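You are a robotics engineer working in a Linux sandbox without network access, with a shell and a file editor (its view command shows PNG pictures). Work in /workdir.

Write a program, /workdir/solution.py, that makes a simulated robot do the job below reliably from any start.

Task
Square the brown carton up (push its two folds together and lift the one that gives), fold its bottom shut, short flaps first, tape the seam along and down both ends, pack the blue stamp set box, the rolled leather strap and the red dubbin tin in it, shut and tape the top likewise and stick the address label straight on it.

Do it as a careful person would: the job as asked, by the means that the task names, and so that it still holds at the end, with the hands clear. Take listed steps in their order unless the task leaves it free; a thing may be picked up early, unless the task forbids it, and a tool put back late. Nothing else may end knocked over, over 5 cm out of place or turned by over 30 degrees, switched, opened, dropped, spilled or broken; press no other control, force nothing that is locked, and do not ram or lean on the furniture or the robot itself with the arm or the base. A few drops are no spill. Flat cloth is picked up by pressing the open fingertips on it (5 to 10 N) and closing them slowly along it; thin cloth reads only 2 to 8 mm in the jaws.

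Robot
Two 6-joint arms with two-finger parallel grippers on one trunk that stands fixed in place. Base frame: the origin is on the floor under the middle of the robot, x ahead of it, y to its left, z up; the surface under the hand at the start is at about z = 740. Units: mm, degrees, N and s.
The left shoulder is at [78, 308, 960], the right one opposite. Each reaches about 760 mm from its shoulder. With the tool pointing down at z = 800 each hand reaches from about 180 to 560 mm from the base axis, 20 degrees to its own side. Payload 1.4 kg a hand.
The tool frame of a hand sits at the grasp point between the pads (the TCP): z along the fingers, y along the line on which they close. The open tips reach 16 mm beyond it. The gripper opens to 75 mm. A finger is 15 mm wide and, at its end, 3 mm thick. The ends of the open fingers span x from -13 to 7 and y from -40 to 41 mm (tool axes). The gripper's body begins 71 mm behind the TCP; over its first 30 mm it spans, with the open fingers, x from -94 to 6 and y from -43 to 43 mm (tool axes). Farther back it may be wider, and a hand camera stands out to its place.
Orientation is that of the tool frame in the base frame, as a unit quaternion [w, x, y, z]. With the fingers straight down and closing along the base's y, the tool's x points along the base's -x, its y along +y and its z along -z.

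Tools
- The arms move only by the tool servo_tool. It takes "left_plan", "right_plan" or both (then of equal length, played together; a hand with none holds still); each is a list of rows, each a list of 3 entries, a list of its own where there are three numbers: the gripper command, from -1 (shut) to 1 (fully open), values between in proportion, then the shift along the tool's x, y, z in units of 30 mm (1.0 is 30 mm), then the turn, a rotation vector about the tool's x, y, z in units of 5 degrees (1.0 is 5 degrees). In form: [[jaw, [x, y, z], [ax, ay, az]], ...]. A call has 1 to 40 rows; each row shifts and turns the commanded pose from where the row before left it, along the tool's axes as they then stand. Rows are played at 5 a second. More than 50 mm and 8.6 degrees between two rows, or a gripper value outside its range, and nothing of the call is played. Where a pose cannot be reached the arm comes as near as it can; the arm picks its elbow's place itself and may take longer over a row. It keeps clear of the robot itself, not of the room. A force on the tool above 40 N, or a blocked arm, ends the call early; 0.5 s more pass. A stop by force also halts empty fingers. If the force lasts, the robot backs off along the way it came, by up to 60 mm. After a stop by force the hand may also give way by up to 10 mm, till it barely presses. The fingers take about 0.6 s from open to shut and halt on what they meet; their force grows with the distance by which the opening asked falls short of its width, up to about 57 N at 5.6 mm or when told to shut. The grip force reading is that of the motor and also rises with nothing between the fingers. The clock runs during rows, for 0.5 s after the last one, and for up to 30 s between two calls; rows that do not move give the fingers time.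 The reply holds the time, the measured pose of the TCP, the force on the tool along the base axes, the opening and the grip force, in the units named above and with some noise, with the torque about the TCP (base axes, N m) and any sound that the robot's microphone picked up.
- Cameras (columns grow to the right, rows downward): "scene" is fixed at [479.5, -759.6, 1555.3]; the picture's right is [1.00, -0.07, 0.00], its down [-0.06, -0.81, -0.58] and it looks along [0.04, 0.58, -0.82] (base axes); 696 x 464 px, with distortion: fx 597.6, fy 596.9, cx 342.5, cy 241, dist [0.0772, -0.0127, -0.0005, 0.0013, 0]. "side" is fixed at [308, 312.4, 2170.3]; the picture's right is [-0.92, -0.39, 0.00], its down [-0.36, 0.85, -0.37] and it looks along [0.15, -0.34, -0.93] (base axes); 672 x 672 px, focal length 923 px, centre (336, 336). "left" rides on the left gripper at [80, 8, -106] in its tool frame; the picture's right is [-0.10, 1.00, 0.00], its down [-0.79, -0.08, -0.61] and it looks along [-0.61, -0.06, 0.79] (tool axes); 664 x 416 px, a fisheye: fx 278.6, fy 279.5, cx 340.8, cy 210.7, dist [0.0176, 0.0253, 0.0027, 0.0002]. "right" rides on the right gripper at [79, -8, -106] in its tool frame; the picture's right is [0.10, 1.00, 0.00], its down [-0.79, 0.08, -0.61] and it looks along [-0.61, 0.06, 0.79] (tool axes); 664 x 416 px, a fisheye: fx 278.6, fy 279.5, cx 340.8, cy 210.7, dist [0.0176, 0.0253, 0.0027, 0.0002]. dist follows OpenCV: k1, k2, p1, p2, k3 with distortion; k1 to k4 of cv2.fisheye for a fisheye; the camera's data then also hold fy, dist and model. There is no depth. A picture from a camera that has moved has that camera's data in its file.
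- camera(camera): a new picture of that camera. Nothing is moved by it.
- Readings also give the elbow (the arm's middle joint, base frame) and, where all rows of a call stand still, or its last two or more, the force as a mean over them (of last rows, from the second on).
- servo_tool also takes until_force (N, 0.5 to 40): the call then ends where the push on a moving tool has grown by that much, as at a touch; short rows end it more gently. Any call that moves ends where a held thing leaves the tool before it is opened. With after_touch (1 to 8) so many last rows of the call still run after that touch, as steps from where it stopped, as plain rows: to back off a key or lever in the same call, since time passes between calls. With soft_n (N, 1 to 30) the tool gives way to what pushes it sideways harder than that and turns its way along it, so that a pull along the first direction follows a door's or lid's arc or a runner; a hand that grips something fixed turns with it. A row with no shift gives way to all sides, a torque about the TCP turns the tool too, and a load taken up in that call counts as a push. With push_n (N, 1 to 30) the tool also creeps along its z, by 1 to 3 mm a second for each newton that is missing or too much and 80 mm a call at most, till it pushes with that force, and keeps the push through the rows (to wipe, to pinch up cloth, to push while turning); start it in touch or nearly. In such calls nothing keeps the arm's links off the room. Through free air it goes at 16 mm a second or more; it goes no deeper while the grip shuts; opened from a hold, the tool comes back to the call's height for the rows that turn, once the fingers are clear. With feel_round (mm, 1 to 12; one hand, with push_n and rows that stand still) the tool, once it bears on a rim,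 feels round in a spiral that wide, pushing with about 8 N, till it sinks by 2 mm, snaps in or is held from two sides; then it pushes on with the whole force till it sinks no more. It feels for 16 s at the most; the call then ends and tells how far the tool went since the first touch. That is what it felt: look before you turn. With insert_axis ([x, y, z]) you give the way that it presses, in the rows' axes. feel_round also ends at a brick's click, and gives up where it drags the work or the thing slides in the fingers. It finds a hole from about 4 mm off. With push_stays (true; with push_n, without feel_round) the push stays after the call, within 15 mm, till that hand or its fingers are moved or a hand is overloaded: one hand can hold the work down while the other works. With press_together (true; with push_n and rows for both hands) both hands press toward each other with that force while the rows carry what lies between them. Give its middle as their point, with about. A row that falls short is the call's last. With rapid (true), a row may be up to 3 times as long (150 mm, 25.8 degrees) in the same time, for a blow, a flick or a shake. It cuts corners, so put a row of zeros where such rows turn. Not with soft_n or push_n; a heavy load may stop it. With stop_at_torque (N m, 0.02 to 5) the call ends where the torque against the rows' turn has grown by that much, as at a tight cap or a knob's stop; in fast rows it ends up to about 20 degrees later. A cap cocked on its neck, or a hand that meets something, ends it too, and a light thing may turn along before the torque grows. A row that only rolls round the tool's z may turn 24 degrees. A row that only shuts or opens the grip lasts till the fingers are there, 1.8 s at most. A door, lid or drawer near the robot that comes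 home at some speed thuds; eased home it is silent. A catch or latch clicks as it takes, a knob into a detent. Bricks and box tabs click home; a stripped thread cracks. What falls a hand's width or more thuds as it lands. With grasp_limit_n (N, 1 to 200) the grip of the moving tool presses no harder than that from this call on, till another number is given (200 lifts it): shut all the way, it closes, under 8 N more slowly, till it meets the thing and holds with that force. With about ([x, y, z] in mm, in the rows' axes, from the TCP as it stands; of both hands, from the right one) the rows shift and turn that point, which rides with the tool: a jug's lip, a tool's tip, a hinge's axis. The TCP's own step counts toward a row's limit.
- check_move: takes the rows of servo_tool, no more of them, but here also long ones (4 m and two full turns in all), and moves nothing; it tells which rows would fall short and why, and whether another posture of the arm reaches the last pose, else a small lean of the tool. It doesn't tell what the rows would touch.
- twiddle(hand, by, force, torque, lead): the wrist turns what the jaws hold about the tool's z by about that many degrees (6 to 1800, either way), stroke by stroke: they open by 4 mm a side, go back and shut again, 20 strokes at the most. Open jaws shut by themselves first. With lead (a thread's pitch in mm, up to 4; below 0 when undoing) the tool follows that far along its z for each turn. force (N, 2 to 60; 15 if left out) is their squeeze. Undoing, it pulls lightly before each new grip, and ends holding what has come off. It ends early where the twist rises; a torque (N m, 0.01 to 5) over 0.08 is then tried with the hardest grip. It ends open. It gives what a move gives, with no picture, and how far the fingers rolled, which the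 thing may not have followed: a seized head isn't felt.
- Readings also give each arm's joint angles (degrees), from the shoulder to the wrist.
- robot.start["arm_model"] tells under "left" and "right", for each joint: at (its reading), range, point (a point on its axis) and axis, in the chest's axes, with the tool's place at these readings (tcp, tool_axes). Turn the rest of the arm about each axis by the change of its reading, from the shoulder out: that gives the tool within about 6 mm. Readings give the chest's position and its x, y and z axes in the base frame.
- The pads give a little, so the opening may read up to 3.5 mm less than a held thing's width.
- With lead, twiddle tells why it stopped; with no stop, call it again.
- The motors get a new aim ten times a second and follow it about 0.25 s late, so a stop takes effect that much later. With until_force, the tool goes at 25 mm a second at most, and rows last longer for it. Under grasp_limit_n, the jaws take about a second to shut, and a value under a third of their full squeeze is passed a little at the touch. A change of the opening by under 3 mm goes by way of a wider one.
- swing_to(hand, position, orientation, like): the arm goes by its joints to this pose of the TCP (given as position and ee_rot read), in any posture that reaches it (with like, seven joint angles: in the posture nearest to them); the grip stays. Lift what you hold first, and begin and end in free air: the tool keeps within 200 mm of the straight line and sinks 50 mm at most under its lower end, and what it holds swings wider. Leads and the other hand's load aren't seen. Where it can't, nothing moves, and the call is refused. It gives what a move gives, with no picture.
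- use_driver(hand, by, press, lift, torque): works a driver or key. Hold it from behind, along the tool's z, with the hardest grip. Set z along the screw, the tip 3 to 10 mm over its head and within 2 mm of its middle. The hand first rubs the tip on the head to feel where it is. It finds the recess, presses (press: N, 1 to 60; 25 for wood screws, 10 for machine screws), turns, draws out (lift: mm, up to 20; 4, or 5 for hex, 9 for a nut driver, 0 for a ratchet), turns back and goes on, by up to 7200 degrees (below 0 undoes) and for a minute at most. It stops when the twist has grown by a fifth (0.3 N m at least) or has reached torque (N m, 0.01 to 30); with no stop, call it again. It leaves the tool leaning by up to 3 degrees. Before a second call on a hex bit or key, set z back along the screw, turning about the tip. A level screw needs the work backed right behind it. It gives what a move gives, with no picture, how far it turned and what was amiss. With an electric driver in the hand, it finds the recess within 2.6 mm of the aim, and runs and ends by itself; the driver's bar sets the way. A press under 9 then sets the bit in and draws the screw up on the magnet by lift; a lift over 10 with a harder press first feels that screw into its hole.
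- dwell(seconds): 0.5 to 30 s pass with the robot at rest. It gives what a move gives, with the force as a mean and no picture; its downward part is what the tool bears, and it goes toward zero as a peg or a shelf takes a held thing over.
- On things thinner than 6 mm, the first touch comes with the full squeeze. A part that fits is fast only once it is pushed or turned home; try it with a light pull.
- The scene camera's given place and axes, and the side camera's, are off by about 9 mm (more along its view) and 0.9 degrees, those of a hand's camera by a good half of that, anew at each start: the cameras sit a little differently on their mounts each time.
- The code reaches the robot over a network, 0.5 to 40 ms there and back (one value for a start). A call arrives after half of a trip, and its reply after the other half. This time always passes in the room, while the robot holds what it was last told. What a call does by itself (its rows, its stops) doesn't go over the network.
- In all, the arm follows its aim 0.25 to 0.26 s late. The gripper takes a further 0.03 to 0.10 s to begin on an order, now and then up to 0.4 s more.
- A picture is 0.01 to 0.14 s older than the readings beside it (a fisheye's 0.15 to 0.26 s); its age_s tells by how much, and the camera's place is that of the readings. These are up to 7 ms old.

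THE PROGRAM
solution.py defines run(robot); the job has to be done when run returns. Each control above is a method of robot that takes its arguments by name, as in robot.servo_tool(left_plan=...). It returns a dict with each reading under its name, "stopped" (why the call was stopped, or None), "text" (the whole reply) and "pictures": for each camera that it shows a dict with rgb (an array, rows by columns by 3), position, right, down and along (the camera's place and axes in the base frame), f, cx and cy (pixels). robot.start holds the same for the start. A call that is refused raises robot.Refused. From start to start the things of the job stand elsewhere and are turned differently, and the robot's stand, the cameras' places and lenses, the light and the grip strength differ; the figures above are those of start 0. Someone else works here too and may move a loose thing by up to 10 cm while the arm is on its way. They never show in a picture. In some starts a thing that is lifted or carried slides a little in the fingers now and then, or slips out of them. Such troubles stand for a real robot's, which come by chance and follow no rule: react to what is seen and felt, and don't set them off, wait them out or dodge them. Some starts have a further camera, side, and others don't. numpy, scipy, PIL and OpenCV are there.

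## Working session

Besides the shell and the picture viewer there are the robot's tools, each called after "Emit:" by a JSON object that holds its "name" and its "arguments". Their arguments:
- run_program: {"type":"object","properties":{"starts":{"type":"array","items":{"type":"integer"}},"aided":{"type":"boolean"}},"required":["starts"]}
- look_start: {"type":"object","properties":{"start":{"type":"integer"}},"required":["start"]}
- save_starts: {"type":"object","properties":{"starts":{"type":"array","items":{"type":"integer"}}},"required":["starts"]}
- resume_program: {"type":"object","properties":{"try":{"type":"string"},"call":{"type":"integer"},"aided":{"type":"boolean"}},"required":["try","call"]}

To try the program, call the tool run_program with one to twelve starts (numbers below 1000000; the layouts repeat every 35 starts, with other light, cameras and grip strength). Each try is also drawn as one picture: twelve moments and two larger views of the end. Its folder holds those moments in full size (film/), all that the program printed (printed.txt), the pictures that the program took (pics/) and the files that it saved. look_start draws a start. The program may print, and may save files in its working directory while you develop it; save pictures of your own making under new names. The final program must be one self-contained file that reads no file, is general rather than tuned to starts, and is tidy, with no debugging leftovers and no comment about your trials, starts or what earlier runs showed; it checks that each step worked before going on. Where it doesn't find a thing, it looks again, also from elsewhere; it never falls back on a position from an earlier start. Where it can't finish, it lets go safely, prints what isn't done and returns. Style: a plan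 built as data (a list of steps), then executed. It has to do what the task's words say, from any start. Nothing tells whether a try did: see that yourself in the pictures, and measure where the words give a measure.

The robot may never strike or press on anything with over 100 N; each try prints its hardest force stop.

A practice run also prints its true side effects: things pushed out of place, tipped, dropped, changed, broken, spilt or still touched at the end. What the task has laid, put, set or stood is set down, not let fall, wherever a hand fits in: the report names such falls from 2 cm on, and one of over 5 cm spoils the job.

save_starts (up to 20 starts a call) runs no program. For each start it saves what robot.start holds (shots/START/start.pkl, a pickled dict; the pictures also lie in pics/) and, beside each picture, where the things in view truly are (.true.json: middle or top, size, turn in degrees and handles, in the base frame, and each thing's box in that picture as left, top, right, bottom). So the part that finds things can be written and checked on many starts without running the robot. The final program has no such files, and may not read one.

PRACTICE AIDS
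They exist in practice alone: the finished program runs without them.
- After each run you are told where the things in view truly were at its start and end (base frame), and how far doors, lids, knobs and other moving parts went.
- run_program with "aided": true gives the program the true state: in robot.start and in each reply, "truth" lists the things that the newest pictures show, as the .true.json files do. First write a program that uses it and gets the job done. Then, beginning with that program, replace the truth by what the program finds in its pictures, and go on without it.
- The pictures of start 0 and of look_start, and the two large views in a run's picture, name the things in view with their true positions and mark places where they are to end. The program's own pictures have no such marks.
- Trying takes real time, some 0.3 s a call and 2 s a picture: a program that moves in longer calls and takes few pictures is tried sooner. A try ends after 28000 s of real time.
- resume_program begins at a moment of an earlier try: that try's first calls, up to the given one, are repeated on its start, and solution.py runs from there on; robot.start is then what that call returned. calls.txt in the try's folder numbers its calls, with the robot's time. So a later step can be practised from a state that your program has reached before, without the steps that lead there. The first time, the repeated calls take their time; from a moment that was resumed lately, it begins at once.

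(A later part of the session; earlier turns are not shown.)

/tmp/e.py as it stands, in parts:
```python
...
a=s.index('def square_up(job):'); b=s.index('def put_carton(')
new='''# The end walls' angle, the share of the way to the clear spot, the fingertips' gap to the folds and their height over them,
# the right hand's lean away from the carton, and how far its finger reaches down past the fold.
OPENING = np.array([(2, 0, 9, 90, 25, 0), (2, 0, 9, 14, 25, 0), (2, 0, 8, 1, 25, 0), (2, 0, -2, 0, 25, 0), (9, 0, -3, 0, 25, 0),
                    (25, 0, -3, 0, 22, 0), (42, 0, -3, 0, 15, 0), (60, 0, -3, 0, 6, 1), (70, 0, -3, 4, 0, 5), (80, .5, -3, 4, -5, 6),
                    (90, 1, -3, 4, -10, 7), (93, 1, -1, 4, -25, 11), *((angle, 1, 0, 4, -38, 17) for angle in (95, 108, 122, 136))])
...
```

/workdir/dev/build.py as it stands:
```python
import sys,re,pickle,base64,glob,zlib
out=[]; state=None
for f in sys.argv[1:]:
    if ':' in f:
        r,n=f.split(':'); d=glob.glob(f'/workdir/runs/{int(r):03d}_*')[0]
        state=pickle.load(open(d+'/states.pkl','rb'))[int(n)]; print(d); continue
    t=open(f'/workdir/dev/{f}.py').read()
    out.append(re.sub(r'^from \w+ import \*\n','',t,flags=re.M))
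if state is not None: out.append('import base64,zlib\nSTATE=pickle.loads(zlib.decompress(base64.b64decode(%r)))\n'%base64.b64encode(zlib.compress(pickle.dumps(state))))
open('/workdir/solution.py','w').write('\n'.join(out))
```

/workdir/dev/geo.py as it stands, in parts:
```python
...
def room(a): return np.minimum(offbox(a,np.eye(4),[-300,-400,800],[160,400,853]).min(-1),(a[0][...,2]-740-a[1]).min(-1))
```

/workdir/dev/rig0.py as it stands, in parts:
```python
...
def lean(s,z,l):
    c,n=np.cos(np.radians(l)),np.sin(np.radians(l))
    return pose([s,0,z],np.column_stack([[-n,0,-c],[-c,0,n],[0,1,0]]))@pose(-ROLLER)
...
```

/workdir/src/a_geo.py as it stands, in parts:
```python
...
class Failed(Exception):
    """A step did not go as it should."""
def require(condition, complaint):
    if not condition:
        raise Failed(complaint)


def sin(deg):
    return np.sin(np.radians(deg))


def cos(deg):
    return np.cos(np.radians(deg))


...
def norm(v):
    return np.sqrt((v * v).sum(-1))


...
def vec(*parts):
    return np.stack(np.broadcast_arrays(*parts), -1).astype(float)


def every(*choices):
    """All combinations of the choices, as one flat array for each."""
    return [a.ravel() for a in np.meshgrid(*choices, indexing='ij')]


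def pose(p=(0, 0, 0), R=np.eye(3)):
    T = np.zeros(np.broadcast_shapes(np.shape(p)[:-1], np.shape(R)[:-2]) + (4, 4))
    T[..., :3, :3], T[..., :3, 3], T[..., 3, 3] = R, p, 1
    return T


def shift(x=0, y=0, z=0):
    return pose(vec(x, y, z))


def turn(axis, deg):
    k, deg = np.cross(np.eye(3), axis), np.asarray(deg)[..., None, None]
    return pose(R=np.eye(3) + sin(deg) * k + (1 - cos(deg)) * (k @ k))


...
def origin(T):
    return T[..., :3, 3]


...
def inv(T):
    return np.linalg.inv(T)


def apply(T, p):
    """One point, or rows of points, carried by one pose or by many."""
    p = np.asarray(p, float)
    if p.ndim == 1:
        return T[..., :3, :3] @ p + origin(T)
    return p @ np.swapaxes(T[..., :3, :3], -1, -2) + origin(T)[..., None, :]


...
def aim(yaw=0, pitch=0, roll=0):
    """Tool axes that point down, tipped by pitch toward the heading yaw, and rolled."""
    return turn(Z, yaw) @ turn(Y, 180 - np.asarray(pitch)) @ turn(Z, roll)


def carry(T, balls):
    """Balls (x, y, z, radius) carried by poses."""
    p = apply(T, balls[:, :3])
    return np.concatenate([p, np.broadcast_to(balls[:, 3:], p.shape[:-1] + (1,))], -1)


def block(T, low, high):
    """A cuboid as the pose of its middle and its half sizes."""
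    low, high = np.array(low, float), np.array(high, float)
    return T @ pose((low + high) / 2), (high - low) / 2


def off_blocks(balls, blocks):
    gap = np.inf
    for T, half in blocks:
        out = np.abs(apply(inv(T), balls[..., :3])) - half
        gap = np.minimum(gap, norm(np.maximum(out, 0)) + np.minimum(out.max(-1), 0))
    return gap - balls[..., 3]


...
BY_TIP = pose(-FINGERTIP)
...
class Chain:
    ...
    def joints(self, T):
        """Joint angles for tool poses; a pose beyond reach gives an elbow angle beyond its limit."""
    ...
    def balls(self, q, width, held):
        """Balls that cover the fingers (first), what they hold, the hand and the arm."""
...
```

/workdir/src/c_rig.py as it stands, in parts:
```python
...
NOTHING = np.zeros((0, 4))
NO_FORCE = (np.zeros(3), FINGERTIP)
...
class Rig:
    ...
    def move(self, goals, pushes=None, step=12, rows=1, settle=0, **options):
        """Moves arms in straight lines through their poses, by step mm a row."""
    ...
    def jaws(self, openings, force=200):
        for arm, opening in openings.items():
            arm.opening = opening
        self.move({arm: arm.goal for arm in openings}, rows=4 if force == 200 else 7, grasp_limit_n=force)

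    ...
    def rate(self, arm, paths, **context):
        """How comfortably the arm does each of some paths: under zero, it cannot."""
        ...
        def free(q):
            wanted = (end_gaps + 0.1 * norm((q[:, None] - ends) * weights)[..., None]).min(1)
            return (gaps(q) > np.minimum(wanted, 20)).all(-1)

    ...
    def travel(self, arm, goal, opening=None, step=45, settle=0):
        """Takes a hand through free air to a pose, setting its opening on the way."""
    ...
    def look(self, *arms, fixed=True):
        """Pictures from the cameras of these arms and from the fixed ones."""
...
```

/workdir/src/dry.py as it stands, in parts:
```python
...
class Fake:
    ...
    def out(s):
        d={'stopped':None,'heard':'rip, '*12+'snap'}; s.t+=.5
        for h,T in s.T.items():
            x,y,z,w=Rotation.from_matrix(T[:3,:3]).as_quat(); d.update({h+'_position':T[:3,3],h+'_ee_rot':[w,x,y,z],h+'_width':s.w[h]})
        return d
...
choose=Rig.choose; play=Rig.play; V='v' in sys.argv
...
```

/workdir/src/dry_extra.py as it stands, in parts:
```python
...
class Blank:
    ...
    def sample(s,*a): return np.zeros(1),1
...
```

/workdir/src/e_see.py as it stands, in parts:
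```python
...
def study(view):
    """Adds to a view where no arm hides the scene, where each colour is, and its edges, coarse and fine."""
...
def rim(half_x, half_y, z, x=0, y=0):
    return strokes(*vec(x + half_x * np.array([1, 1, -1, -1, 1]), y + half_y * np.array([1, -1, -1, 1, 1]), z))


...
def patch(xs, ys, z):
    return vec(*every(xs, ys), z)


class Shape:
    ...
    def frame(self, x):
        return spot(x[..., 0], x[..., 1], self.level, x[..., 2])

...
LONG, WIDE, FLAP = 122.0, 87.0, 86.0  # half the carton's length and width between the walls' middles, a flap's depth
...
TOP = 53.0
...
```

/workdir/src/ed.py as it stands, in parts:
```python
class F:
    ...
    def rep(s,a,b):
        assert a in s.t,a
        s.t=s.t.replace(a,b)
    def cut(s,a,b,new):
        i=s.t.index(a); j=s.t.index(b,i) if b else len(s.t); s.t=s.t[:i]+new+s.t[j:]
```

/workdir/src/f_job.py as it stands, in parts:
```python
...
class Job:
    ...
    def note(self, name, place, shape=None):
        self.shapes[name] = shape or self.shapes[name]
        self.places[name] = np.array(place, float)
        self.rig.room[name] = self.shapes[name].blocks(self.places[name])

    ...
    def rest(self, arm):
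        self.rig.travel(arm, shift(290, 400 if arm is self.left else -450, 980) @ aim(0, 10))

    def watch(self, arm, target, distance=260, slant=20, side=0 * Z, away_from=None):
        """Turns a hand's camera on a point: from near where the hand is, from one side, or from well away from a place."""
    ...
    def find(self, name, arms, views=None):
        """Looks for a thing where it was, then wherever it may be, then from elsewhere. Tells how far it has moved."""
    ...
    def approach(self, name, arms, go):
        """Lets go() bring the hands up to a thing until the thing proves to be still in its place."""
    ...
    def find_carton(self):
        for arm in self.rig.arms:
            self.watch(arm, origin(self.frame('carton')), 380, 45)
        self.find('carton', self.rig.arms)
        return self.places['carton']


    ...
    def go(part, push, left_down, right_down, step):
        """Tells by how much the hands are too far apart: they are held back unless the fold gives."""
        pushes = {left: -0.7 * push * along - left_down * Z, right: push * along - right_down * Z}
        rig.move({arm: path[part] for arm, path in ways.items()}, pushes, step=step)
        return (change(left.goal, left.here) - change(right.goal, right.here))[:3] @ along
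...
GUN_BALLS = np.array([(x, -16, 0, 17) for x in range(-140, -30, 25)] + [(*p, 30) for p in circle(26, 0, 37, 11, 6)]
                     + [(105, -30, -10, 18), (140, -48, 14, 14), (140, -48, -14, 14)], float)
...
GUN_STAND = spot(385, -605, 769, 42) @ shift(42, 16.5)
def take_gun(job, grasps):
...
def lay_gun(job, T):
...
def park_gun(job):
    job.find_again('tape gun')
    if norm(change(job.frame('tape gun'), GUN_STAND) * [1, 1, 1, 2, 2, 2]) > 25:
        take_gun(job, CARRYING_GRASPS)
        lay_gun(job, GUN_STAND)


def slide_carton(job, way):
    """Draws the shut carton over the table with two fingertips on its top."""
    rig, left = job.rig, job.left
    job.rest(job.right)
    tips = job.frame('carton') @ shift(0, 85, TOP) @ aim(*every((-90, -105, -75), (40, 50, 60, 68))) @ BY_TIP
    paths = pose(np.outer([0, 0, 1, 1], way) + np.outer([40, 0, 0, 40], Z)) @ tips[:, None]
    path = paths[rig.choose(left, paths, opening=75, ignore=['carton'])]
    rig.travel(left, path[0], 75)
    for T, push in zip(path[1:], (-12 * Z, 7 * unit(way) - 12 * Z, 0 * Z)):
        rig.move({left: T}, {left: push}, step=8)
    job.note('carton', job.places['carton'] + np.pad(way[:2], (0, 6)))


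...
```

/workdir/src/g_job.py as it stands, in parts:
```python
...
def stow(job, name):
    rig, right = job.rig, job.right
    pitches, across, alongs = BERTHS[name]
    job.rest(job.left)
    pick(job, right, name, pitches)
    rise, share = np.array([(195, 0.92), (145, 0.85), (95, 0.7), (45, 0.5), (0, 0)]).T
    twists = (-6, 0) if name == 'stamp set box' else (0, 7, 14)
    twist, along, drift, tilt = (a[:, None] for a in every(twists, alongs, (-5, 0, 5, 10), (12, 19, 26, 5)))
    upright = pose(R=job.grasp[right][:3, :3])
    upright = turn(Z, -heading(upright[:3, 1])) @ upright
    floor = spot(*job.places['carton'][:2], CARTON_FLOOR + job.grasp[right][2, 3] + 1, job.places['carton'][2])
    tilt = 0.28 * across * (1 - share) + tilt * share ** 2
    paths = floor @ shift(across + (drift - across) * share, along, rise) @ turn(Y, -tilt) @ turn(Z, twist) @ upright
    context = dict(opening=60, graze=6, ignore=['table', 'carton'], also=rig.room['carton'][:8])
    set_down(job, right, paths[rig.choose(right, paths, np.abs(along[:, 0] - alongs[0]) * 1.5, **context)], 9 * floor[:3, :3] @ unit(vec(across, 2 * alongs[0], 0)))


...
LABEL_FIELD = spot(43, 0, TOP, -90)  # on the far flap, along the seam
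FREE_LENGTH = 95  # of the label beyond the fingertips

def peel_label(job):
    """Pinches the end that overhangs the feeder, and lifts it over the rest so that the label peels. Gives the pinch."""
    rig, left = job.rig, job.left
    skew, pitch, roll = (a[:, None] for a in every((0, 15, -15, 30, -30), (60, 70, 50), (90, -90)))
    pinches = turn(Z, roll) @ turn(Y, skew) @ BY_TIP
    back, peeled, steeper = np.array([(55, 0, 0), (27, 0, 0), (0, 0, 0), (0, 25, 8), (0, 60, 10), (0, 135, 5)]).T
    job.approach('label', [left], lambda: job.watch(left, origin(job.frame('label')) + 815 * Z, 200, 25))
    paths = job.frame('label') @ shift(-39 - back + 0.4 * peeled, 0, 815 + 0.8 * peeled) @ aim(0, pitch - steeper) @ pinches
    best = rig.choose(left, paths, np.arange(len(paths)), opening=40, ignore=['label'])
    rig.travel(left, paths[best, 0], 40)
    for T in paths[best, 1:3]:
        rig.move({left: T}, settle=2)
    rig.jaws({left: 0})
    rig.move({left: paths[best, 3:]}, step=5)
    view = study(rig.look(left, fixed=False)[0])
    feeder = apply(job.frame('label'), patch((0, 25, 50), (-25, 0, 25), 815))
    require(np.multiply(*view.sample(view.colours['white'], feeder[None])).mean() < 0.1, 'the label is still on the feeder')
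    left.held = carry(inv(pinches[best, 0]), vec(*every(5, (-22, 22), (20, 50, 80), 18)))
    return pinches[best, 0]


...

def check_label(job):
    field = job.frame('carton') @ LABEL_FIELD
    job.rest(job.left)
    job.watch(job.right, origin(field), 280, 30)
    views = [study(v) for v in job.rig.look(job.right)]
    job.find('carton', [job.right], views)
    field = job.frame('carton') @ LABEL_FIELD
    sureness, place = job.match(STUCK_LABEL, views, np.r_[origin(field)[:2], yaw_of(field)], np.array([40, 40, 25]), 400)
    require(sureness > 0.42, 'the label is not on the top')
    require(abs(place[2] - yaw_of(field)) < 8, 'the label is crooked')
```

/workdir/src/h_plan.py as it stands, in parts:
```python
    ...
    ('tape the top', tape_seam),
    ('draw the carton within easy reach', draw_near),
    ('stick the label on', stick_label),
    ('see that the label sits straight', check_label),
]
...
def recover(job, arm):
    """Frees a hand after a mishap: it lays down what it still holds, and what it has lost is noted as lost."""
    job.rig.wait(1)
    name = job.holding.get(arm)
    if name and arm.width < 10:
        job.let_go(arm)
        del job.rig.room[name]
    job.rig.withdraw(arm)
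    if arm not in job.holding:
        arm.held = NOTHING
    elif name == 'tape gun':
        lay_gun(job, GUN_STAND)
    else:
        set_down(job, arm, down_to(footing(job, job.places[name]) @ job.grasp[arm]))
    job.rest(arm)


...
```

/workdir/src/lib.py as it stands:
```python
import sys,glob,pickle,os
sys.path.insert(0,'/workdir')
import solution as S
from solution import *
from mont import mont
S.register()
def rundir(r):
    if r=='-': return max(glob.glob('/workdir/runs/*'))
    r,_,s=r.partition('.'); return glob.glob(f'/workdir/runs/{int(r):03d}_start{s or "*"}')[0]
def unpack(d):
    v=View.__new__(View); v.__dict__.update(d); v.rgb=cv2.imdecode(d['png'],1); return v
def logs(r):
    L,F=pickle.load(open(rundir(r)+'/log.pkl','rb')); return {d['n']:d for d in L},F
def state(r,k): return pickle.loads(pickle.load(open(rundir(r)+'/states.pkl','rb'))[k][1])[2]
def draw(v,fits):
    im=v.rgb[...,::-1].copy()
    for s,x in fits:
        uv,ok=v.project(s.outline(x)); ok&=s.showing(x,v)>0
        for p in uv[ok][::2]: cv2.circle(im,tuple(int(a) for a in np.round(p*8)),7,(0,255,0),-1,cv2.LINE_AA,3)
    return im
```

View /workdir/runs/064_start12/film.png

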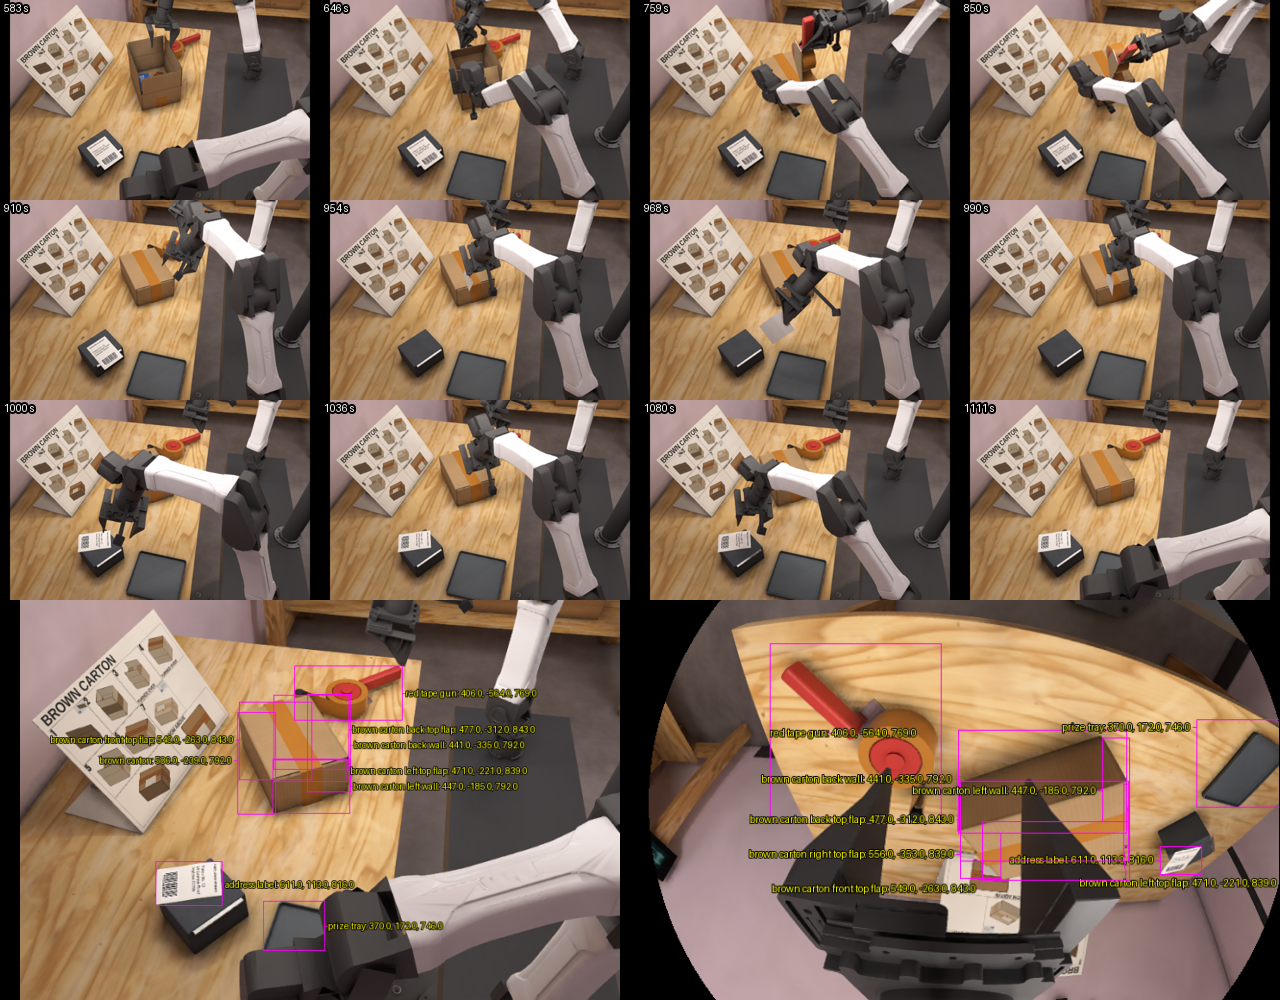

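```bash
cd /workdir/src && grep -n "def aim" -A6 a_geo.py && grep -n "BY_TIP\|FINGERTIP\|FURNITURE" -A1 a_geo.py | head -20 && cat > t7.py <<'E'
from lib import *
job=state('61',13); rig,left,right=job.rig,job.left,job.right
def ease(x,y,yaw):
    job.note('carton',[x,y,yaw,0,90,90,90,90])
    field = job.frame('carton') @ LABEL_FIELD
    rise = np.array([55, 42, 32, 22, 12, 4]); out=[]
    for roll in (90,-90):
      pinch=turn(Z,roll)@BY_TIP
      paths = field @ shift(57 - FREE_LENGTH * cos(rise), 0, FREE_LENGTH * sin(rise)) @ aim(0, np.array([[62], [68], [56],[50]])) @ pinch
      out.append(rig.rate(left,paths,opening=0,touching=20,other=NOTHING).max())
    points = field @ pose(np.r_[[(25, 0, 0)], patch((40, 0, -40), (-23, 0, 23), 0)])
    yaw, pitch, spin = every(np.arange(60, 200, 15), (25, 40), (-60, -30, 0, 30, 60))
    ways = points @ (aim(yaw, pitch, spin) @ BY_TIP)[:, None]
    return '%4d%4d%4d'%(*out,rig.rate(right,ways,opening=0,touching=4,other=NOTHING).max())
for yaw in (25,40):
  for y in (-290,-250,-210,-170,-130):
    print(yaw,y,' |'.join(ease(x,y,yaw) for x in (420,450,480,510,540)))
E
python3 t7.py; cat dry.py dryall.sh
```

```text
110:def aim(yaw=0, pitch=0, roll=0):
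111-    """Tool axes that point down, tipped by pitch toward the heading yaw, and rolled."""
112-    return turn(Z, yaw) @ turn(Y, 180 - np.asarray(pitch)) @ turn(Z, roll)
113-
114-
115-def carry(T, balls):
116-    """Balls (x, y, z, radius) carried by poses."""
141:FINGERTIP = np.array([-2.0, 0, 16])
142:BY_TIP = pose(-FINGERTIP)
143:FURNITURE = {'table': [block(np.eye(4), (150, -1000, 500), (1200, 1000, TABLE))],
144-             'shelf': [block(np.eye(4), (-300, -400, 800), (160, 400, 853))],
25 -290   25  25  25 |  24  25  25 |  22   7  25 |  19-121  25 |-121-121  25
25 -250   24  25  25 |  22  25  25 |  20  25  25 |  19  12  25 |  17-121  25
25 -210   22  25  25 |  20  25  25 |  18  25  25 |  17  25  25 |  15   8  25
25 -170   19  25  25 |  18  25  25 |  16  25  25 |  14  25  25 |  13  25  25
25 -130   17  25  25 |  15  25  25 |  13  25  25 |  11  25  25 |   9  25  25
40 -290   25  25  25 |  25  25  25 |  25  25  25 |  25  24  25 |-106-121  25
40 -250   25  25  25 |  25  25  25 |  25  25  25 |  25  25  25 |  25  25  25
40 -210   25  25  25 |  25  25  25 |  25  25  25 |  25  25  25 |  25  25  25
40 -170   25  25  25 |  25  25  25 |  25  25  25 |  25  25  25 |  25  25  25
40 -130   25  25  25 |  25  25  25 |  25  25  25 |  25  25  25 |  24  25  25
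# dry.py START.. : the plan on a kinematic stand-in with perfect sight
from lib import *
sys.path.insert(0,'/workdir/dev'); from lay import truth
import traceback,time
class Fake:
    class Refused(Exception): pass
    def __init__(s,st):
        s.start=pickle.load(open(f'/workdir/shots/{st}/start.pkl','rb')); s.t=0
        s.T={h:Arm(h,s.start).reading for h in('left','right')}; s.w={h:75 for h in s.T}
    def out(s):
        d={'stopped':None,'heard':'rip, '*12+'snap'}; s.t+=.5
        for h,T in s.T.items():
            x,y,z,w=Rotation.from_matrix(T[:3,:3]).as_quat(); d.update({h+'_position':T[:3,3],h+'_ee_rot':[w,x,y,z],h+'_width':s.w[h]})
        return d
    def servo_tool(s,**k):
        for h in s.T:
            for j,p,r in k.get(h+'_plan',[]):
                assert norm(np.array(p))<50/30 and norm(np.array(r))<8.6/5 and -1<=j<=1
                s.T[h]=s.T[h]@nudge(np.eye(4),np.r_[np.array(p)*30,np.array(r)*5]); s.w[h]=(j+1)*37.5
        s.t+=max(len(k.get(h+'_plan',[])) for h in s.T)/5
        return s.out()
    def dwell(s,seconds): s.t+=seconds-.5; return s.out()
def layout(st):
    P=pickle.load(open('/workdir/src/layouts.pkl','rb'))[st%35]; return P
def search(s,name,views,guess,reach,tries=0):
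    s.note(name,s.places.get(name,s.lay.get(name))); return True
Job.search=search; Rig.look=lambda s,*a,**k:[]; S.calibrate=lambda *a:[99]; S.STIFFNESS=S.STIFFNESS*1e4; S.FRICTION=S.FRICTION*0
HARD=('reach','room','free way')
def req(c,m):
    if not c and any(h in m for h in HARD): raise Failed(m)
S.require=req
exec(open('/workdir/src/dry_extra.py').read())
choose=Rig.choose; play=Rig.play; V='v' in sys.argv
def choose2(s,arm,paths,cost=0,**c):
    try: k=choose(s,arm,paths,cost,**c)
    except Failed:
        e=s.rate(arm,paths,**c); k=e.argmax(); q=arm.joints(paths[k])
        if V: print('    best',k,round(e[k]),'slack',I(arm.chain.slack(q)),'gap',I(s.gaps(arm,q,**c).min(-1)),[n for n in [*s.room,'also','arm'] if n not in c.get('ignore',())][s.gaps(arm,q,**c).min(0).argmin()],(''))
        raise
    f=traceback.extract_stack()[-2]
    if V and f.name!='watch': print('    choose',f.name,arm.name,k,'of',len(paths),'ease',round(s.rate(arm,paths[k:k+1],**c)[0]))
    return k
def play2(s,paths,*a,**k):
    f=[f for f in traceback.extract_stack()[:-1] if f.name not in('move','jaws','settle')][-1]
    Q={arm:arm.joints(np.array(p)) for arm,p in paths.items()}; B={arm:arm.balls(Q.get(arm),arm.opening) for arm in s.arms}
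    for arm,q in Q.items():
        for key,val in (('slack',arm.chain.slack(q).min()),('arms',off_balls(B[arm],B[s.other(arm)]).min()),('room',off_blocks(B[arm][:,-16:],[b for n,g in s.room.items() if n!='carton' for b in g]).min())):
            if val<s.worst.get(key,(99,))[0]: s.worst[key]=(round(val),arm.name[0],f.lineno)
    play(s,paths,*a,**k)
Rig.choose=choose2; Rig.play=play2
for st in [int(a) for a in sys.argv[1:] if a.isdigit()]:
    r=Fake(st); job=Job(r); job.lay=layout(st); o=[]; t0=time.time()
    try:
        for k,(name,step,*args) in enumerate((PLAN+TIDYING)[:int(os.environ.get('N',99))]):
            job.rig.worst={}; step(job,*args); w=job.rig.worst
            if V: print(k,name,round(r.t),w)
            o+=[f'{k}:{n}{v}' for n,v in w.items() if v[0]<{'slack':3,'arms':8,'room':8}[n]]
        print(st,'ok',round(r.t),'s cpu',round(time.time()-t0),*o)
    except Exception as e: print(st,'FAIL',k,repr(e),[f'{f.name}:{f.lineno}' for f in traceback.extract_tb(e.__traceback__)[1:] if f.name[-1]!='2'],*o)
cd /workdir; (python3 src/dry.py $(seq 0 17) > /tmp/o1 2>&1 & python3 src/dry.py $(seq 18 34) >/tmp/o2 2>&1; wait); cat /tmp/o1 /tmp/o2 | grep -vE "cpu [0-9]+$|spy" | sed "s/'move:[0-9]*', 'play:[0-9]*', //; s/, 'req:[0-9]*'//; s/'//g" | cut -c1-170 | head -${1:-14}; cat /tmp/o1 /tmp/o2 | grep -c " ok "
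```

```bash
cd /workdir/src && cat ed.py dry_extra.py && python3 - <<'E'
from ed import *
with F('f_job') as f:
    i=f.t.index('def slide_carton') if hasattr(f,'t') else None
    print(i)
E
```

```text
class F:
    def __init__(s,n): s.p=f'/workdir/src/{n}.py'
    def __enter__(s): s.t=open(s.p).read(); return s
    def __exit__(s,e,*a):
        if not e: open(s.p,'w').write(s.t)
    def rep(s,a,b):
        assert a in s.t,a
        s.t=s.t.replace(a,b)
    def cut(s,a,b,new):
        i=s.t.index(a); j=s.t.index(b,i) if b else len(s.t); s.t=s.t[:i]+new+s.t[j:]
S.check_gun=lambda job:None
HARD=HARD+('no place',)
jaws0=Rig.jaws
def jaws2(s,o,force=200): jaws0(s,{a:50 if force==20 else w for a,w in o.items()},force)
Rig.jaws=jaws2
S.is_packed=lambda job,name:(job.watch(job.right,apply(job.frame('carton'),(0,0,-15)),320,4),True)[1]
def bare(job):
    box=job.frame('carton')
    for arm,side in zip(job.rig.arms,(1,-1)): job.watch(arm,apply(box,(0,side*70,TOP)),300,50,side*box[:3,1])
    return np.zeros(1)
S.bare_spots=bare
class Blank:
    colours={'white':0}
    def sample(s,*a): return np.zeros(1),1
S.study=lambda v:v; Rig.look=lambda s,*a,**k:[Blank()]; Job.match=lambda s,sh,v,g,*a:(1,g)
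RND=np.random.default_rng(int(time.time()))
def cal(rig,views):
    for a in rig.arms: a.flaws=USUAL_FLAWS+RND.normal(size=22)*FLAW_SPREAD*0.8; a.goal=a.here
    return [99]
S.calibrate=cal
note0=Job.note
def note2(s,name,place,shape=None):
    who=[f.name for f in traceback.extract_stack()[-3:]]; place=np.array(place,float)
    if 'carry_carton' in who: place[:3]+=RND.normal(size=3)*(4,3,1.5)
    if 'folded' in who and place[4]==20: place[:3]+=RND.uniform(.3,1.1)*np.array((22,10,8) if s.shapes[name] is UPRIGHT else (14,-5,6))
    note0(s,name,place,shape)
Job.note=note2
21622
```

```bash
cd /workdir/src && python3 - <<'E'
from ed import *
with F('f_job') as f:
    f.cut('def slide_carton',None,'''def shove_carton(job):
    """Pushes the shut carton along its seam until both hands reach all of its top and the gun's own place is free."""
    rig, right = job.rig, job.right
    distances = np.arange(0, 200, 10)
    for _ in range(4):
        job.find_carton()
        box = job.frame('carton')
        ways = pose(np.outer(distances, box[:3, 1]))
        gaps = off_blocks(carry(inv(ways) @ job.gun_home[0], GUN_BALLS), rig.room['carton']).min(-1)
        walls = carry(ways @ box, np.pad(rim(WIDE, LONG, -45).reshape(-1, 3), ((0, 0), (0, 1))))
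        beyond = off_blocks(walls, rig.room['tray'] + rig.room['label']).min(-1)
        distance = distances[np.argmax(np.minimum(gaps, 50) + np.minimum(origin(ways @ box)[:, 1], -225) + 5 * np.minimum(beyond, 20))]
        if distance <= 20:
            return
        tips = box @ shift(0, -LONG - 6, 5) @ aim(90, *every((10, 25, 40, 55), (0, 180))) @ BY_TIP
        paths = pose(np.outer([-25, distance, distance - 30], box[:3, 1])) @ tips[:, None]
        path = paths[rig.choose(right, paths, opening=75, ignore=['carton'], other=NOTHING)]
        job.rest(job.left)
        rig.travel(right, path[0], 75, settle=1)
        rig.move({right: path[1]}, {right: 2.5 * box[:3, 1]}, step=8)
        rig.move({right: path[2]}, {right: NO_FORCE})
        job.note('carton', job.places['carton'] + np.pad(distance * box[:2, 1], (0, 6)))
    raise Failed('the carton does not slide')


def return_gun(job):
    if job.gun_home:
        home, grasp = job.gun_home
        require(off_blocks(carry(home, GUN_BALLS), job.rig.room['carton']).min() > 10, 'the carton is in the way')
        park_gun(job)
        take_gun(job, grasp[None])
        lay_gun(job, home)
        require(job.find('tape gun', [job.right]) < 35, 'the tape gun is not back in its place')
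''')
with F('g_job') as f:
    f.cut('def peel_label','def check_label','''def laying_paths(job, pinches):
    """Ways of the left hand that lay the label down on the top, far end first, for each pinch."""
    rise = np.array([55, 42, 32, 22, 12, 4])
    arc = job.frame('carton') @ LABEL_FIELD @ shift(57 - FREE_LENGTH * cos(rise), 0, FREE_LENGTH * sin(rise))
    return arc @ aim(0, np.array([[62], [68], [56]])) @ pinches[..., None, None, :, :]


def dabbing_ways(job):
    """The right fingertip in the middle of the label and then all over it, for each slant of the hand."""
    points = job.frame('carton') @ LABEL_FIELD @ pose(np.r_[[(25, 0, 0)], patch((40, 0, -40), (-23, 0, 23), 0)])
    return points @ (aim(*every(np.arange(60, 200, 15), (25, 40), (-60, -30, 0, 30, 60))) @ BY_TIP)[:, None]


def peel_label(job):
    """Pinches the end that overhangs the feeder, and lifts it over the rest so that the label peels."""
    rig, left = job.rig, job.left
    skew, pitch, roll = (a[:, None] for a in every((0, 15, -15, 30, -30), (60, 70, 50), (90, -90)))
    pinches = turn(Z, roll) @ turn(Y, skew) @ BY_TIP
    onward = rig.rate(left, laying_paths(job, pinches[:, 0]), opening=0, touching=20, other=NOTHING).max(-1)
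    back, peeled, steeper = np.array([(55, 0, 0), (27, 0, 0), (0, 0, 0), (0, 25, 8), (0, 60, 10), (0, 135, 5)]).T
    job.approach('label', [left], lambda: job.watch(left, origin(job.frame('label')) + 815 * Z, 200, 25))
    paths = job.frame('label') @ shift(-39 - back + 0.4 * peeled, 0, 815 + 0.8 * peeled) @ aim(0, pitch - steeper) @ pinches
    best = rig.choose(left, paths, np.arange(len(paths)) - 3 * np.minimum(onward, 12), opening=40, ignore=['label'])
    rig.travel(left, paths[best, 0], 40)
    for T in paths[best, 1:3]:
        rig.move({left: T}, settle=2)
    rig.jaws({left: 0})
    rig.move({left: paths[best, 3:]}, step=5)
    view = study(rig.look(left, fixed=False)[0])
    feeder = apply(job.frame('label'), patch((0, 25, 50), (-25, 0, 25), 815))
    require(np.multiply(*view.sample(view.colours['white'], feeder[None])).mean() < 0.1, 'the label is still on the feeder')
    job.grasp[left] = pinches[best, 0]
    left.held = carry(inv(job.grasp[left]), vec(*every(5, (-22, 22), (20, 50, 80), 18)))


def lay_label(job):
    """Lays the label on the top, and pins it while the left hand lets go."""
    rig, left, right = job.rig, job.left, job.right
    path = pin = None

    def come():
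        nonlocal path, pin
        paths, pins = laying_paths(job, job.grasp[left]), dabbing_ways(job)[:, :1]
        path = paths[rig.choose(left, paths, np.arange(3) * 5, opening=0, touching=20, other=NOTHING)]
        pin = pins[rig.choose(right, pins, opening=0, touching=4, other=left.balls(left.joints(path[-1]))[:-len(left.held)]), 0]
        job.watch(right, apply(job.frame('carton'), -80 * Y), 330, 45, -job.frame('carton')[:3, 1])
        rig.travel(left, path[0], step=30, settle=2)
    if left.held.size:
        job.approach('carton', [right], come)
        rig.move({left: path[1:]}, step=5)
        left.held = NOTHING
        rig.travel(right, shift(z=35) @ pin, 0)
        rig.move({right: pin}, {right: -6 * Z}, step=8)
        rig.move({left: shift(z=5) @ left.goal}, openings={left: 10}, rows=3)
        rig.move({left: left.goal @ shift(z=-60)}, step=6)
        rig.move({right: shift(z=30) @ pin}, {right: NO_FORCE})


def press_label(job):
    rig, right = job.rig, job.right
    job.rest(job.left)
    ways = dabbing_ways(job)[:, 1:]
    dabs = ways[rig.choose(right, ways, norm(right.joints(ways[:, 0]) - right.q) / 10, opening=0, touching=4)]
    rig.travel(right, shift(z=20) @ dabs[0], 0)
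    for T in dabs:
        rig.move({right: shift(z=14) @ np.array([right.goal, T])}, {right: NO_FORCE}, rows=2)
        rig.move({right: T}, {right: -9 * Z}, step=5)
    rig.move({right: shift(z=50) @ right.goal}, {right: NO_FORCE})


''')
    f.rep("    job.rest(job.left)\n    job.watch(job.right, origin(field), 280, 30)","    job.watch(job.right, origin(field), 280, 30)")
with F('h_plan') as f:
    f.rep("""    ('draw the carton within easy reach', draw_near),
    ('stick the label on', stick_label),
""","""    ('push the carton within easy reach', shove_carton),
    ('peel the label off', peel_label),
    ('lay the label on the top', lay_label),
    ('press the label down', press_label),
""")
E
grep -n "def balls" -A16 a_geo.py; cd ..; python3 src/build.py from=61:13 trace=13-19 retry=1; python3 src/dry.py 12 v | tail -32
```

```text
215:    def balls(self, q, width, held):
216-        """Balls that cover the fingers (first), what they hold, the hand and the arm."""
217-        T, at, _ = self.frames(q)
218-        fingers = FINGER_BALLS[:, :4] + np.outer(FINGER_BALLS[:, 4], [0, width / 2, 0, 0])
219-        t = np.linspace(0, 1, 6)[:, None]
220-        shoulder, elbow, knuckle, wrist = (at[..., k:k + 1, :] for k in range(1, 5))
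221-        arm = np.concatenate([shoulder + (elbow - shoulder) * t[3:5], elbow + (knuckle - elbow) * t, wrist], -2)
222-        radii = np.broadcast_to(np.array([36, 36, 44, 36, 32, 30, 32, 40, 42.0])[:, None], arm.shape[:-1] + (1,))
223-        return np.concatenate([carry(T, np.r_[fingers, held, PALM_BALLS]), np.concatenate([arm, radii], -1)], -2)
resume 061_start12 590
    choose carrying_paths left 10 of 144 ease 21
    choose carrying_paths right 14 of 30 ease 11
    choose carrying_paths left 10 of 144 ease 21
    choose carrying_paths right 14 of 30 ease 11
    choose carrying_paths left 10 of 144 ease 21
    choose carrying_paths right 14 of 30 ease 11
7 stand the carton upright 316 {'slack': (10, 'r', 1244), 'room': (28, 'r', 1244)}
    choose way_in left 0 of 8 ease 17
    choose way_in left 0 of 8 ease 17
    choose hand_over left 9 of 1968 ease 25
    choose way_in right 3 of 6 ease 25
    choose way_in right 3 of 6 ease 25
    choose stow right 0 of 96 ease 11
8 pack the stamp set box 374 {'slack': (16, 'l', 1540), 'room': (48, 'l', 539)}
    choose way_in left 0 of 96 ease 25
    choose way_in left 0 of 96 ease 25
    choose hand_over left 10 of 1716 ease 25
    choose way_in right 4 of 48 ease 25
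    choose way_in right 4 of 48 ease 25
    choose stow right 0 of 192 ease 4
9 pack the leather strap 428 {'slack': (18, 'r', 539), 'room': (27, 'l', 457)}
    choose way_in right 30 of 48 ease 23
    choose way_in right 30 of 48 ease 23
    choose stow right 128 of 192 ease 2
10 pack the dubbin tin 455 {'slack': (5, 'r', 539), 'room': (44, 'r', 539)}
    choose come right 0 of 16 ease 18
11 fold the top shut 505 {'slack': (21, 'r', 539), 'arms': (25, 'l', 1429), 'room': (25, 'r', 1369)}
    choose way_in right 0 of 1 ease 25
    choose way_in right 0 of 1 ease 25
12 tape the top 586 {'slack': (16, 'r', 1369), 'arms': (26, 'l', 1369), 'room': (26, 'r', 1266)}
    best 1 -123 slack -13,4,-13 gap 32,56,49 tape gun 
12 FAIL 13 Failed('the right hand has no room to work') ['shove_carton:1340', 'choose:488', 'req:30'] 5:arms(6, 'r', 539) 6:room(3, 'r', 1244)
```

```bash
cd /workdir/src && python3 - <<'E'
from ed import *
with F('f_job') as f:
    f.cut("        tips = box @ shift(0, -LONG - 6, 5)","        job.rest(job.left)\n        rig.travel(right, path[0], 75, settle","""        lean, pitch, roll = (a[:, None] for a in every((0, 15, 30, 42), (0, 12, 25, 40), (0, 180)))
        boxes = box @ shift(y=np.array([0, distance, distance]))
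        paths = boxes @ shift(0, -LONG - np.array([30, 6, 36]), 0) @ turn(Y, -lean) @ aim(90, pitch, roll) @ BY_TIP
        context = dict(opening=75, touching=14, ignore=['carton'], also=[block(boxes, -vec(WIDE, LONG, TOP), vec(WIDE, LONG, TOP))])
        path = paths[rig.choose(right, paths, lean[:, 0] / 3, other=NOTHING, **context)]
""")
with F('g_job') as f:
    f.rep("    path = pin = None","    path = None"); f.rep("nonlocal path, pin","nonlocal path")
    f.rep("paths, pins = laying_paths(job, job.grasp[left]), dabbing_ways(job)[:, :1]","paths = laying_paths(job, job.grasp[left])")
    f.cut("        pin = pins[rig.choose","        job.watch(right, apply","")
    f.rep("        rig.travel(right, shift(z=35) @ pin, 0)","""        pins = dabbing_ways(job)[:, :1]
        pin = pins[rig.choose(right, pins, opening=0, touching=4), 0]
        rig.travel(right, shift(z=35) @ pin, 0)""")
with F('h_plan') as f:
    f.rep("""    if arm not in job.holding:
        arm.held = NOTHING
    elif name == 'tape gun':
        lay_gun(job, GUN_STAND)
    else:
""","""    if job.holding.get(arm) == 'tape gun':
        lay_gun(job, GUN_STAND)
    elif arm in job.holding:
""")
E
cd ..; python3 src/build.py from=61:13 trace=13-19 retry=1; python3 src/dry.py 12 v | tail -22
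```

```text
resume 061_start12 590
10 pack the dubbin tin 462 {'slack': (5, 'r', 539), 'room': (48, 'r', 539)}
    choose come right 0 of 16 ease 18
11 fold the top shut 513 {'slack': (8, 'r', 539), 'arms': (23, 'l', 1431), 'room': (18, 'r', 1371)}
    choose way_in right 0 of 1 ease 25
    choose way_in right 0 of 1 ease 25
12 tape the top 593 {'slack': (11, 'r', 1371), 'arms': (24, 'l', 1371), 'room': (25, 'r', 1371)}
    choose shove_carton right 9 of 32 ease 16
13 push the carton within easy reach 612 {'slack': (13, 'r', 539), 'room': (51, 'l', 539)}
    choose peel_label left 1 of 30 ease 25
14 peel the label off 629 {'slack': (35, 'l', 539), 'room': (49, 'l', 539)}
    choose come left 0 of 3 ease 15
    choose lay_label right 13 of 100 ease 25
15 lay the label on the top 650 {'slack': (9, 'r', 539), 'room': (41, 'l', 1690), 'arms': (53, 'l', 1697)}
    choose press_label right 13 of 100 ease 25
16 press the label down 679 {'slack': (22, 'l', 539), 'room': (53, 'l', 539)}
  spy label 1.0 0,0,1,0,0,0
17 see that the label sits straight 680 {'slack': (25, 'r', 539), 'room': (68, 'r', 539)}
    choose way_in right 0 of 1 ease 25
    choose way_in right 0 of 1 ease 25
18 put the tape gun back 695 {'slack': (25, 'r', 539), 'room': (35, 'r', 4)}
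19 take the hands clear 697 {'slack': (19, 'r', 539), 'room': (61, 'r', 539)}
12 ok 697 s cpu 22 5:arms(6, 'r', 539)
```

Emit:
{"name": "resume_program", "arguments": {"try": "061_start12", "call": 590, "aided": true}}

```text
start 12: the program ran to its end; ended at 1032 s after 100 calls; force stops 0; side effects: red dubbin tin was let fall 3 cm into its place; picture: runs/065_start12/film.png
truly, at the start (base frame, mm): brown carton middle [434.0, -118.0, 742.0], turned -106.0 degrees; blue stamp set box middle [415.0, 169.0, 762.0], turned -93.0 degrees; brown carton inside top [391.0, -106.0, 828.0], turned -106.0 degrees; rolled leather strap middle [330.0, 217.0, 760.0], turned -93.0 degrees; red dubbin tin middle [325.0, 131.0, 764.0], turned -93.0 degrees; address label middle [559.0, 151.0, 815.0], turned -128.0 degrees; brown carton left bottom flap middle [357.0, -60.0, 749.0], turned to 0.0 degrees (shut 90.0, open 0.0); brown carton front bottom flap middle [344.0, -92.0, 742.0], turned to 0.0 degrees (shut 90.0, open 0.0); brown carton back bottom flap middle [298.0, -256.0, 752.0], turned to 0.0 degrees (shut 90.0, open 0.0); brown carton left wall middle [444.0, -84.0, 749.0], turned to 2.0 degrees (shut 90.0, open 0.0); brown carton back wall middle [389.0, -281.0, 752.0], turned to 178.0 degrees (shut 90.0, open 0.0); brown carton left top flap middle [530.0, -108.0, 749.0], turned to 0.0 degrees (shut 90.0, open 0.0); brown carton front top flap middle [525.0, -143.0, 742.0], turned to 0.0 degrees (shut 90.0, open 0.0); prize tray middle [370.0, 172.0, 746.0], turned -93.0 degrees; brown carton back top flap middle [479.0, -306.0, 752.0], turned to 0.0 degrees (shut 90.0, open 0.0); label feeder middle [580.0, 135.0, 777.0], turned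 -128.0 degrees
truly, at the end (base frame, mm): brown carton middle [543.0, -167.0, 792.0], turned -60.0 degrees; address label middle [503.0, -190.0, 845.0], turned -149.0 degrees; brown carton back wall middle [393.0, -255.0, 792.0], turned to 90.6 degrees (shut 90.0, open 0.0); brown carton back top flap middle [431.0, -233.0, 843.0], turned to 89.6 degrees (shut 90.0, open 0.0); brown carton right top flap middle [507.0, -279.0, 839.0], turned to 89.8 degrees (shut 90.0, open 0.0); red tape gun middle [514.0, -473.0, 769.0], turned -29.0 degrees; brown carton right wall middle [529.0, -316.0, 792.0], turned to 89.4 degrees (shut 90.0, open 0.0); prize tray middle [370.0, 172.0, 746.0], turned -93.0 degrees; brown carton front top flap middle [505.0, -188.0, 843.0], turned to 90.1 degrees (shut 90.0, open 0.0); brown carton left top flap middle [429.0, -143.0, 839.0], turned to 89.8 degrees (shut 90.0, open 0.0); brown carton left wall middle [407.0, -105.0, 792.0], turned to 89.4 degrees (shut 90.0, open 0.0)
truly, parts that move: brown carton left bottom flap turns from 90 (shut) to 0 (open) degrees: 0 at the start, 0 to 89.7 on the way, 89.7 at the end; brown carton front bottom flap turns from 90 (shut) to 0 (open) degrees: 0 at the start, 0 to 0 on the way, 0 at the end; brown carton back bottom flap turns from 90 (shut) to 0 (open) degrees: 0 at the start, 0 to 0 on the way, 0 at the end; brown carton left wall turns from 90 (shut) to 0 (open) degrees: 2 at the start, 2 to 89.4 on the way, 89.4 at the end; brown carton back wall turns from 90 (shut) to 0 (open) degrees: 178 at the start, 90.6 to 178 on the way, 90.6 at the end; brown carton left top flap turns from 90 (shut) to 0 (open) degrees: 0 at the start, 0 to 89.8 on the way, 89.8 at the end; brown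 carton front top flap turns from 90 (shut) to 0 (open) degrees: 0 at the start, 0 to 90.1 on the way, 90.1 at the end; brown carton back top flap turns from 90 (shut) to 0 (open) degrees: 0 at the start, 0 to 89.8 on the way, 89.6 at the end
```

```bash
cd /workdir && grep -v press_lab runs/065_start12/out.txt | cut -c1-120  | head -60
```

```text
  see 597 carton 518,-290,32,-1,87,97,87,88 ev 50  | 586,-239,792 y-57 t90
    601 shove_car r e-1,4,0,1,2,0 F3,-3,-1 w75/0
    602 shove_car r e2,1,1,0,0,0 F-3,1,0 w75/0
  see 609 carton 474,-216,29,-1,92,96,85,90 ev 62  | 543,-169,792 y-60 t90
DONE 13 push the carton within easy reach call 610 t=922
  see 615 label 569,147,-39 ev 88,97 
    617 peel_labe l e1,1,2,0,0,0 F-2,0,2 w40/0
    620 peel_labe l e-2,0,-1,0,0,0 F-1,0,1 w40/0
    622 peel_labe l e3,-1,6,-1,0,0 F-3,3,4 w0/50
    623 peel_labe l e0,1,0,0,0,0 F0,0,-2 w0/50
DONE 14 peel the label off call 626 t=946
  see 632 carton 472,-213,29,-2,90,93,83,90 ev 56  | 543,-169,792 y-60 t90
    633 lay_label l e0,-1,0,1,0,0 F0,0,1 w0/50
    635 lay_label r e-5,-1,2,0,2,-1 F-1,-4,19 w0/39
    636 lay_label l e-1,-1,-1,0,-1,-1 F2,-2,-2 w9/0
    637 lay_label l e0,0,-2,1,0,0 F3,-2,-1 w9/0
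    638 lay_label r e3,0,2,0,1,-1 F2,0,-1 w0/38
DONE 15 lay the label on the top call 639 t=970
DONE 16 press the label down call 661 t=1001
  see 666 carton 474,-214,30,-1,89,93,84,90 ev 63  | 543,-167,792 y-60 t90
  spy label 0.97 -1,-4,1,0,0,1
DONE 17 see that the label sits straight call 667 t=1006
  see 672 tape gun 408,-568,41 ev 79,95 
    673 take_gun r e3,3,2,0,0,1 F0,0,0 w60/0
    676 take_gun r e0,0,-2,0,0,0 F0,0,3 w22/50
    677 take_gun r e1,-1,0,0,0,0 F1,0,-5 w22/50
    680 lay_gun r e4,1,1,0,0,-1 F0,0,-2 w22/50
    681 lay_gun r e4,0,-2,0,-1,-1 F1,0,0 w60/0
    682 lay_gun r e3,1,-2,0,0,-1 F1,0,-1 w60/0
  see 686 tape gun 518,-477,-30 ev 76,98 
DONE 18 put the tape gun back call 687 t=1028
DONE 19 take the hands clear call 690 t=1032
```

View /workdir/runs/065_start12/film.png

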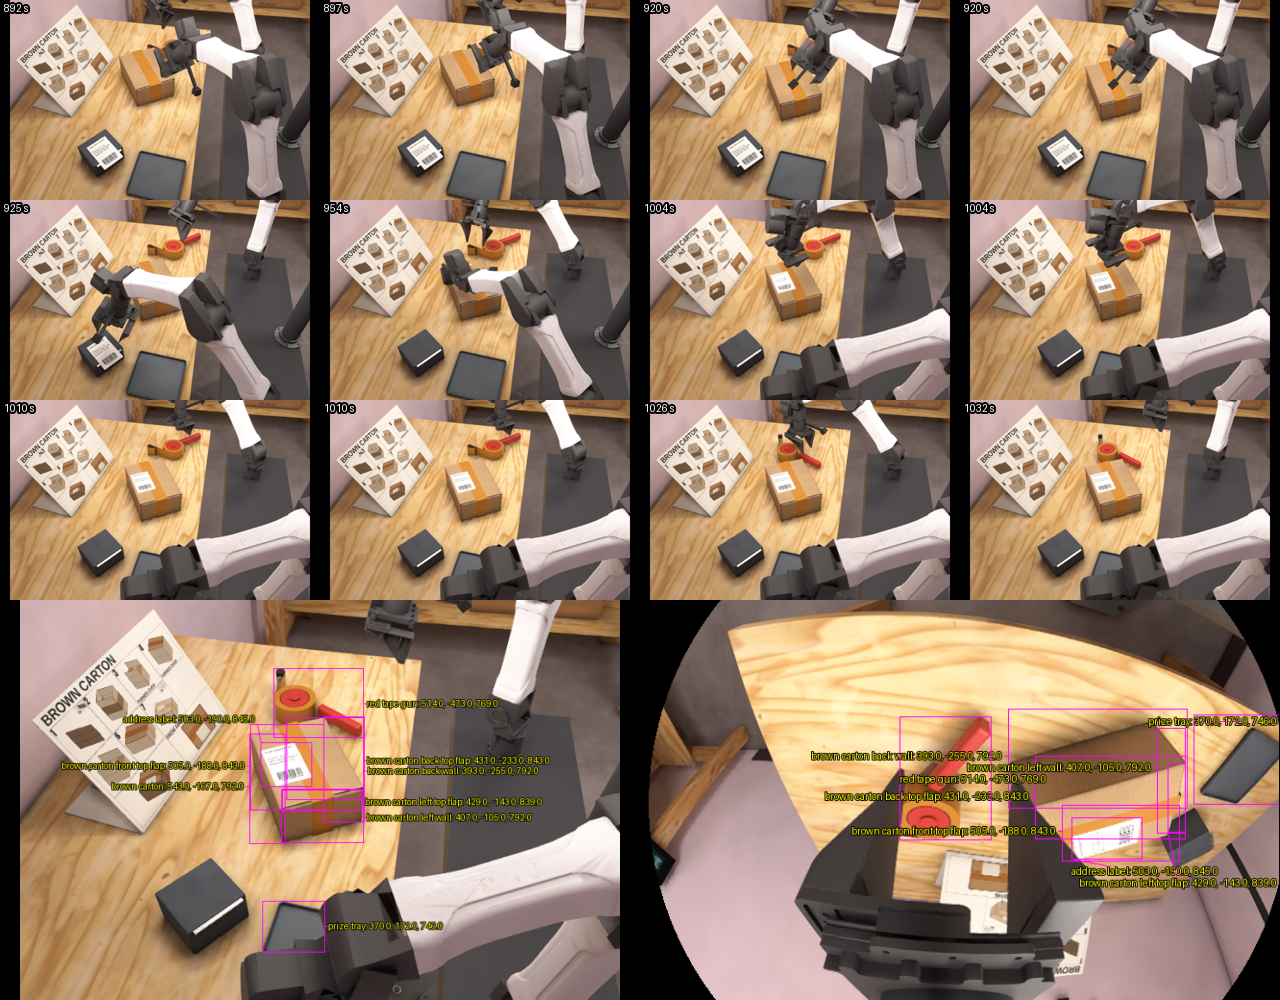

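```bash
cd /workdir; python3 src/build.py retry=1 trace=1-19 && sh src/dryall.sh 20
```

```text
2 ok 658 s cpu 17 0:slack(2, r, 1082)
3 ok 712 s cpu 20 7:room(5, r, 1244)
4 ok 662 s cpu 22 1:room(2, l, 1170)
5 ok 697 s cpu 34 5:arms(4, r, 539) 6:room(3, r, 1244) 7:room(5, r, 1244)
8 ok 682 s cpu 32 5:arms(5, r, 539) 6:room(3, r, 1244)
9 ok 653 s cpu 30 7:room(5, r, 1244)
11 ok 668 s cpu 24 7:room(5, r, 1244)
12 ok 687 s cpu 21 5:arms(7, r, 539) 6:room(3, r, 1244) 7:room(5, r, 1244)
13 ok 691 s cpu 18 7:room(5, r, 1244)
14 ok 642 s cpu 19 1:room(6, l, 1161)
17 ok 635 s cpu 18 1:room(6, l, 1161) 5:arms(6, r, 539) 11:room(0, l, 1371)
19 ok 665 s cpu 23 7:room(7, l, 1244)
21 ok 651 s cpu 24 7:room(5, r, 1244)
23 ok 682 s cpu 20 5:arms(4, r, 539) 7:room(5, r, 1244)
26 ok 694 s cpu 33 5:arms(5, r, 539) 6:room(3, r, 1244)
27 ok 658 s cpu 28 1:room(3, l, 1170) 7:room(5, r, 1244)
29 ok 662 s cpu 19 7:room(5, r, 1244)
30 ok 625 s cpu 14 5:arms(6, r, 539) 6:room(3, r, 1244) 7:room(5, r, 1244)
31 ok 631 s cpu 19 7:room(5, r, 1244)
32 ok 627 s cpu 18 1:room(-3, l, 1170)
35
```

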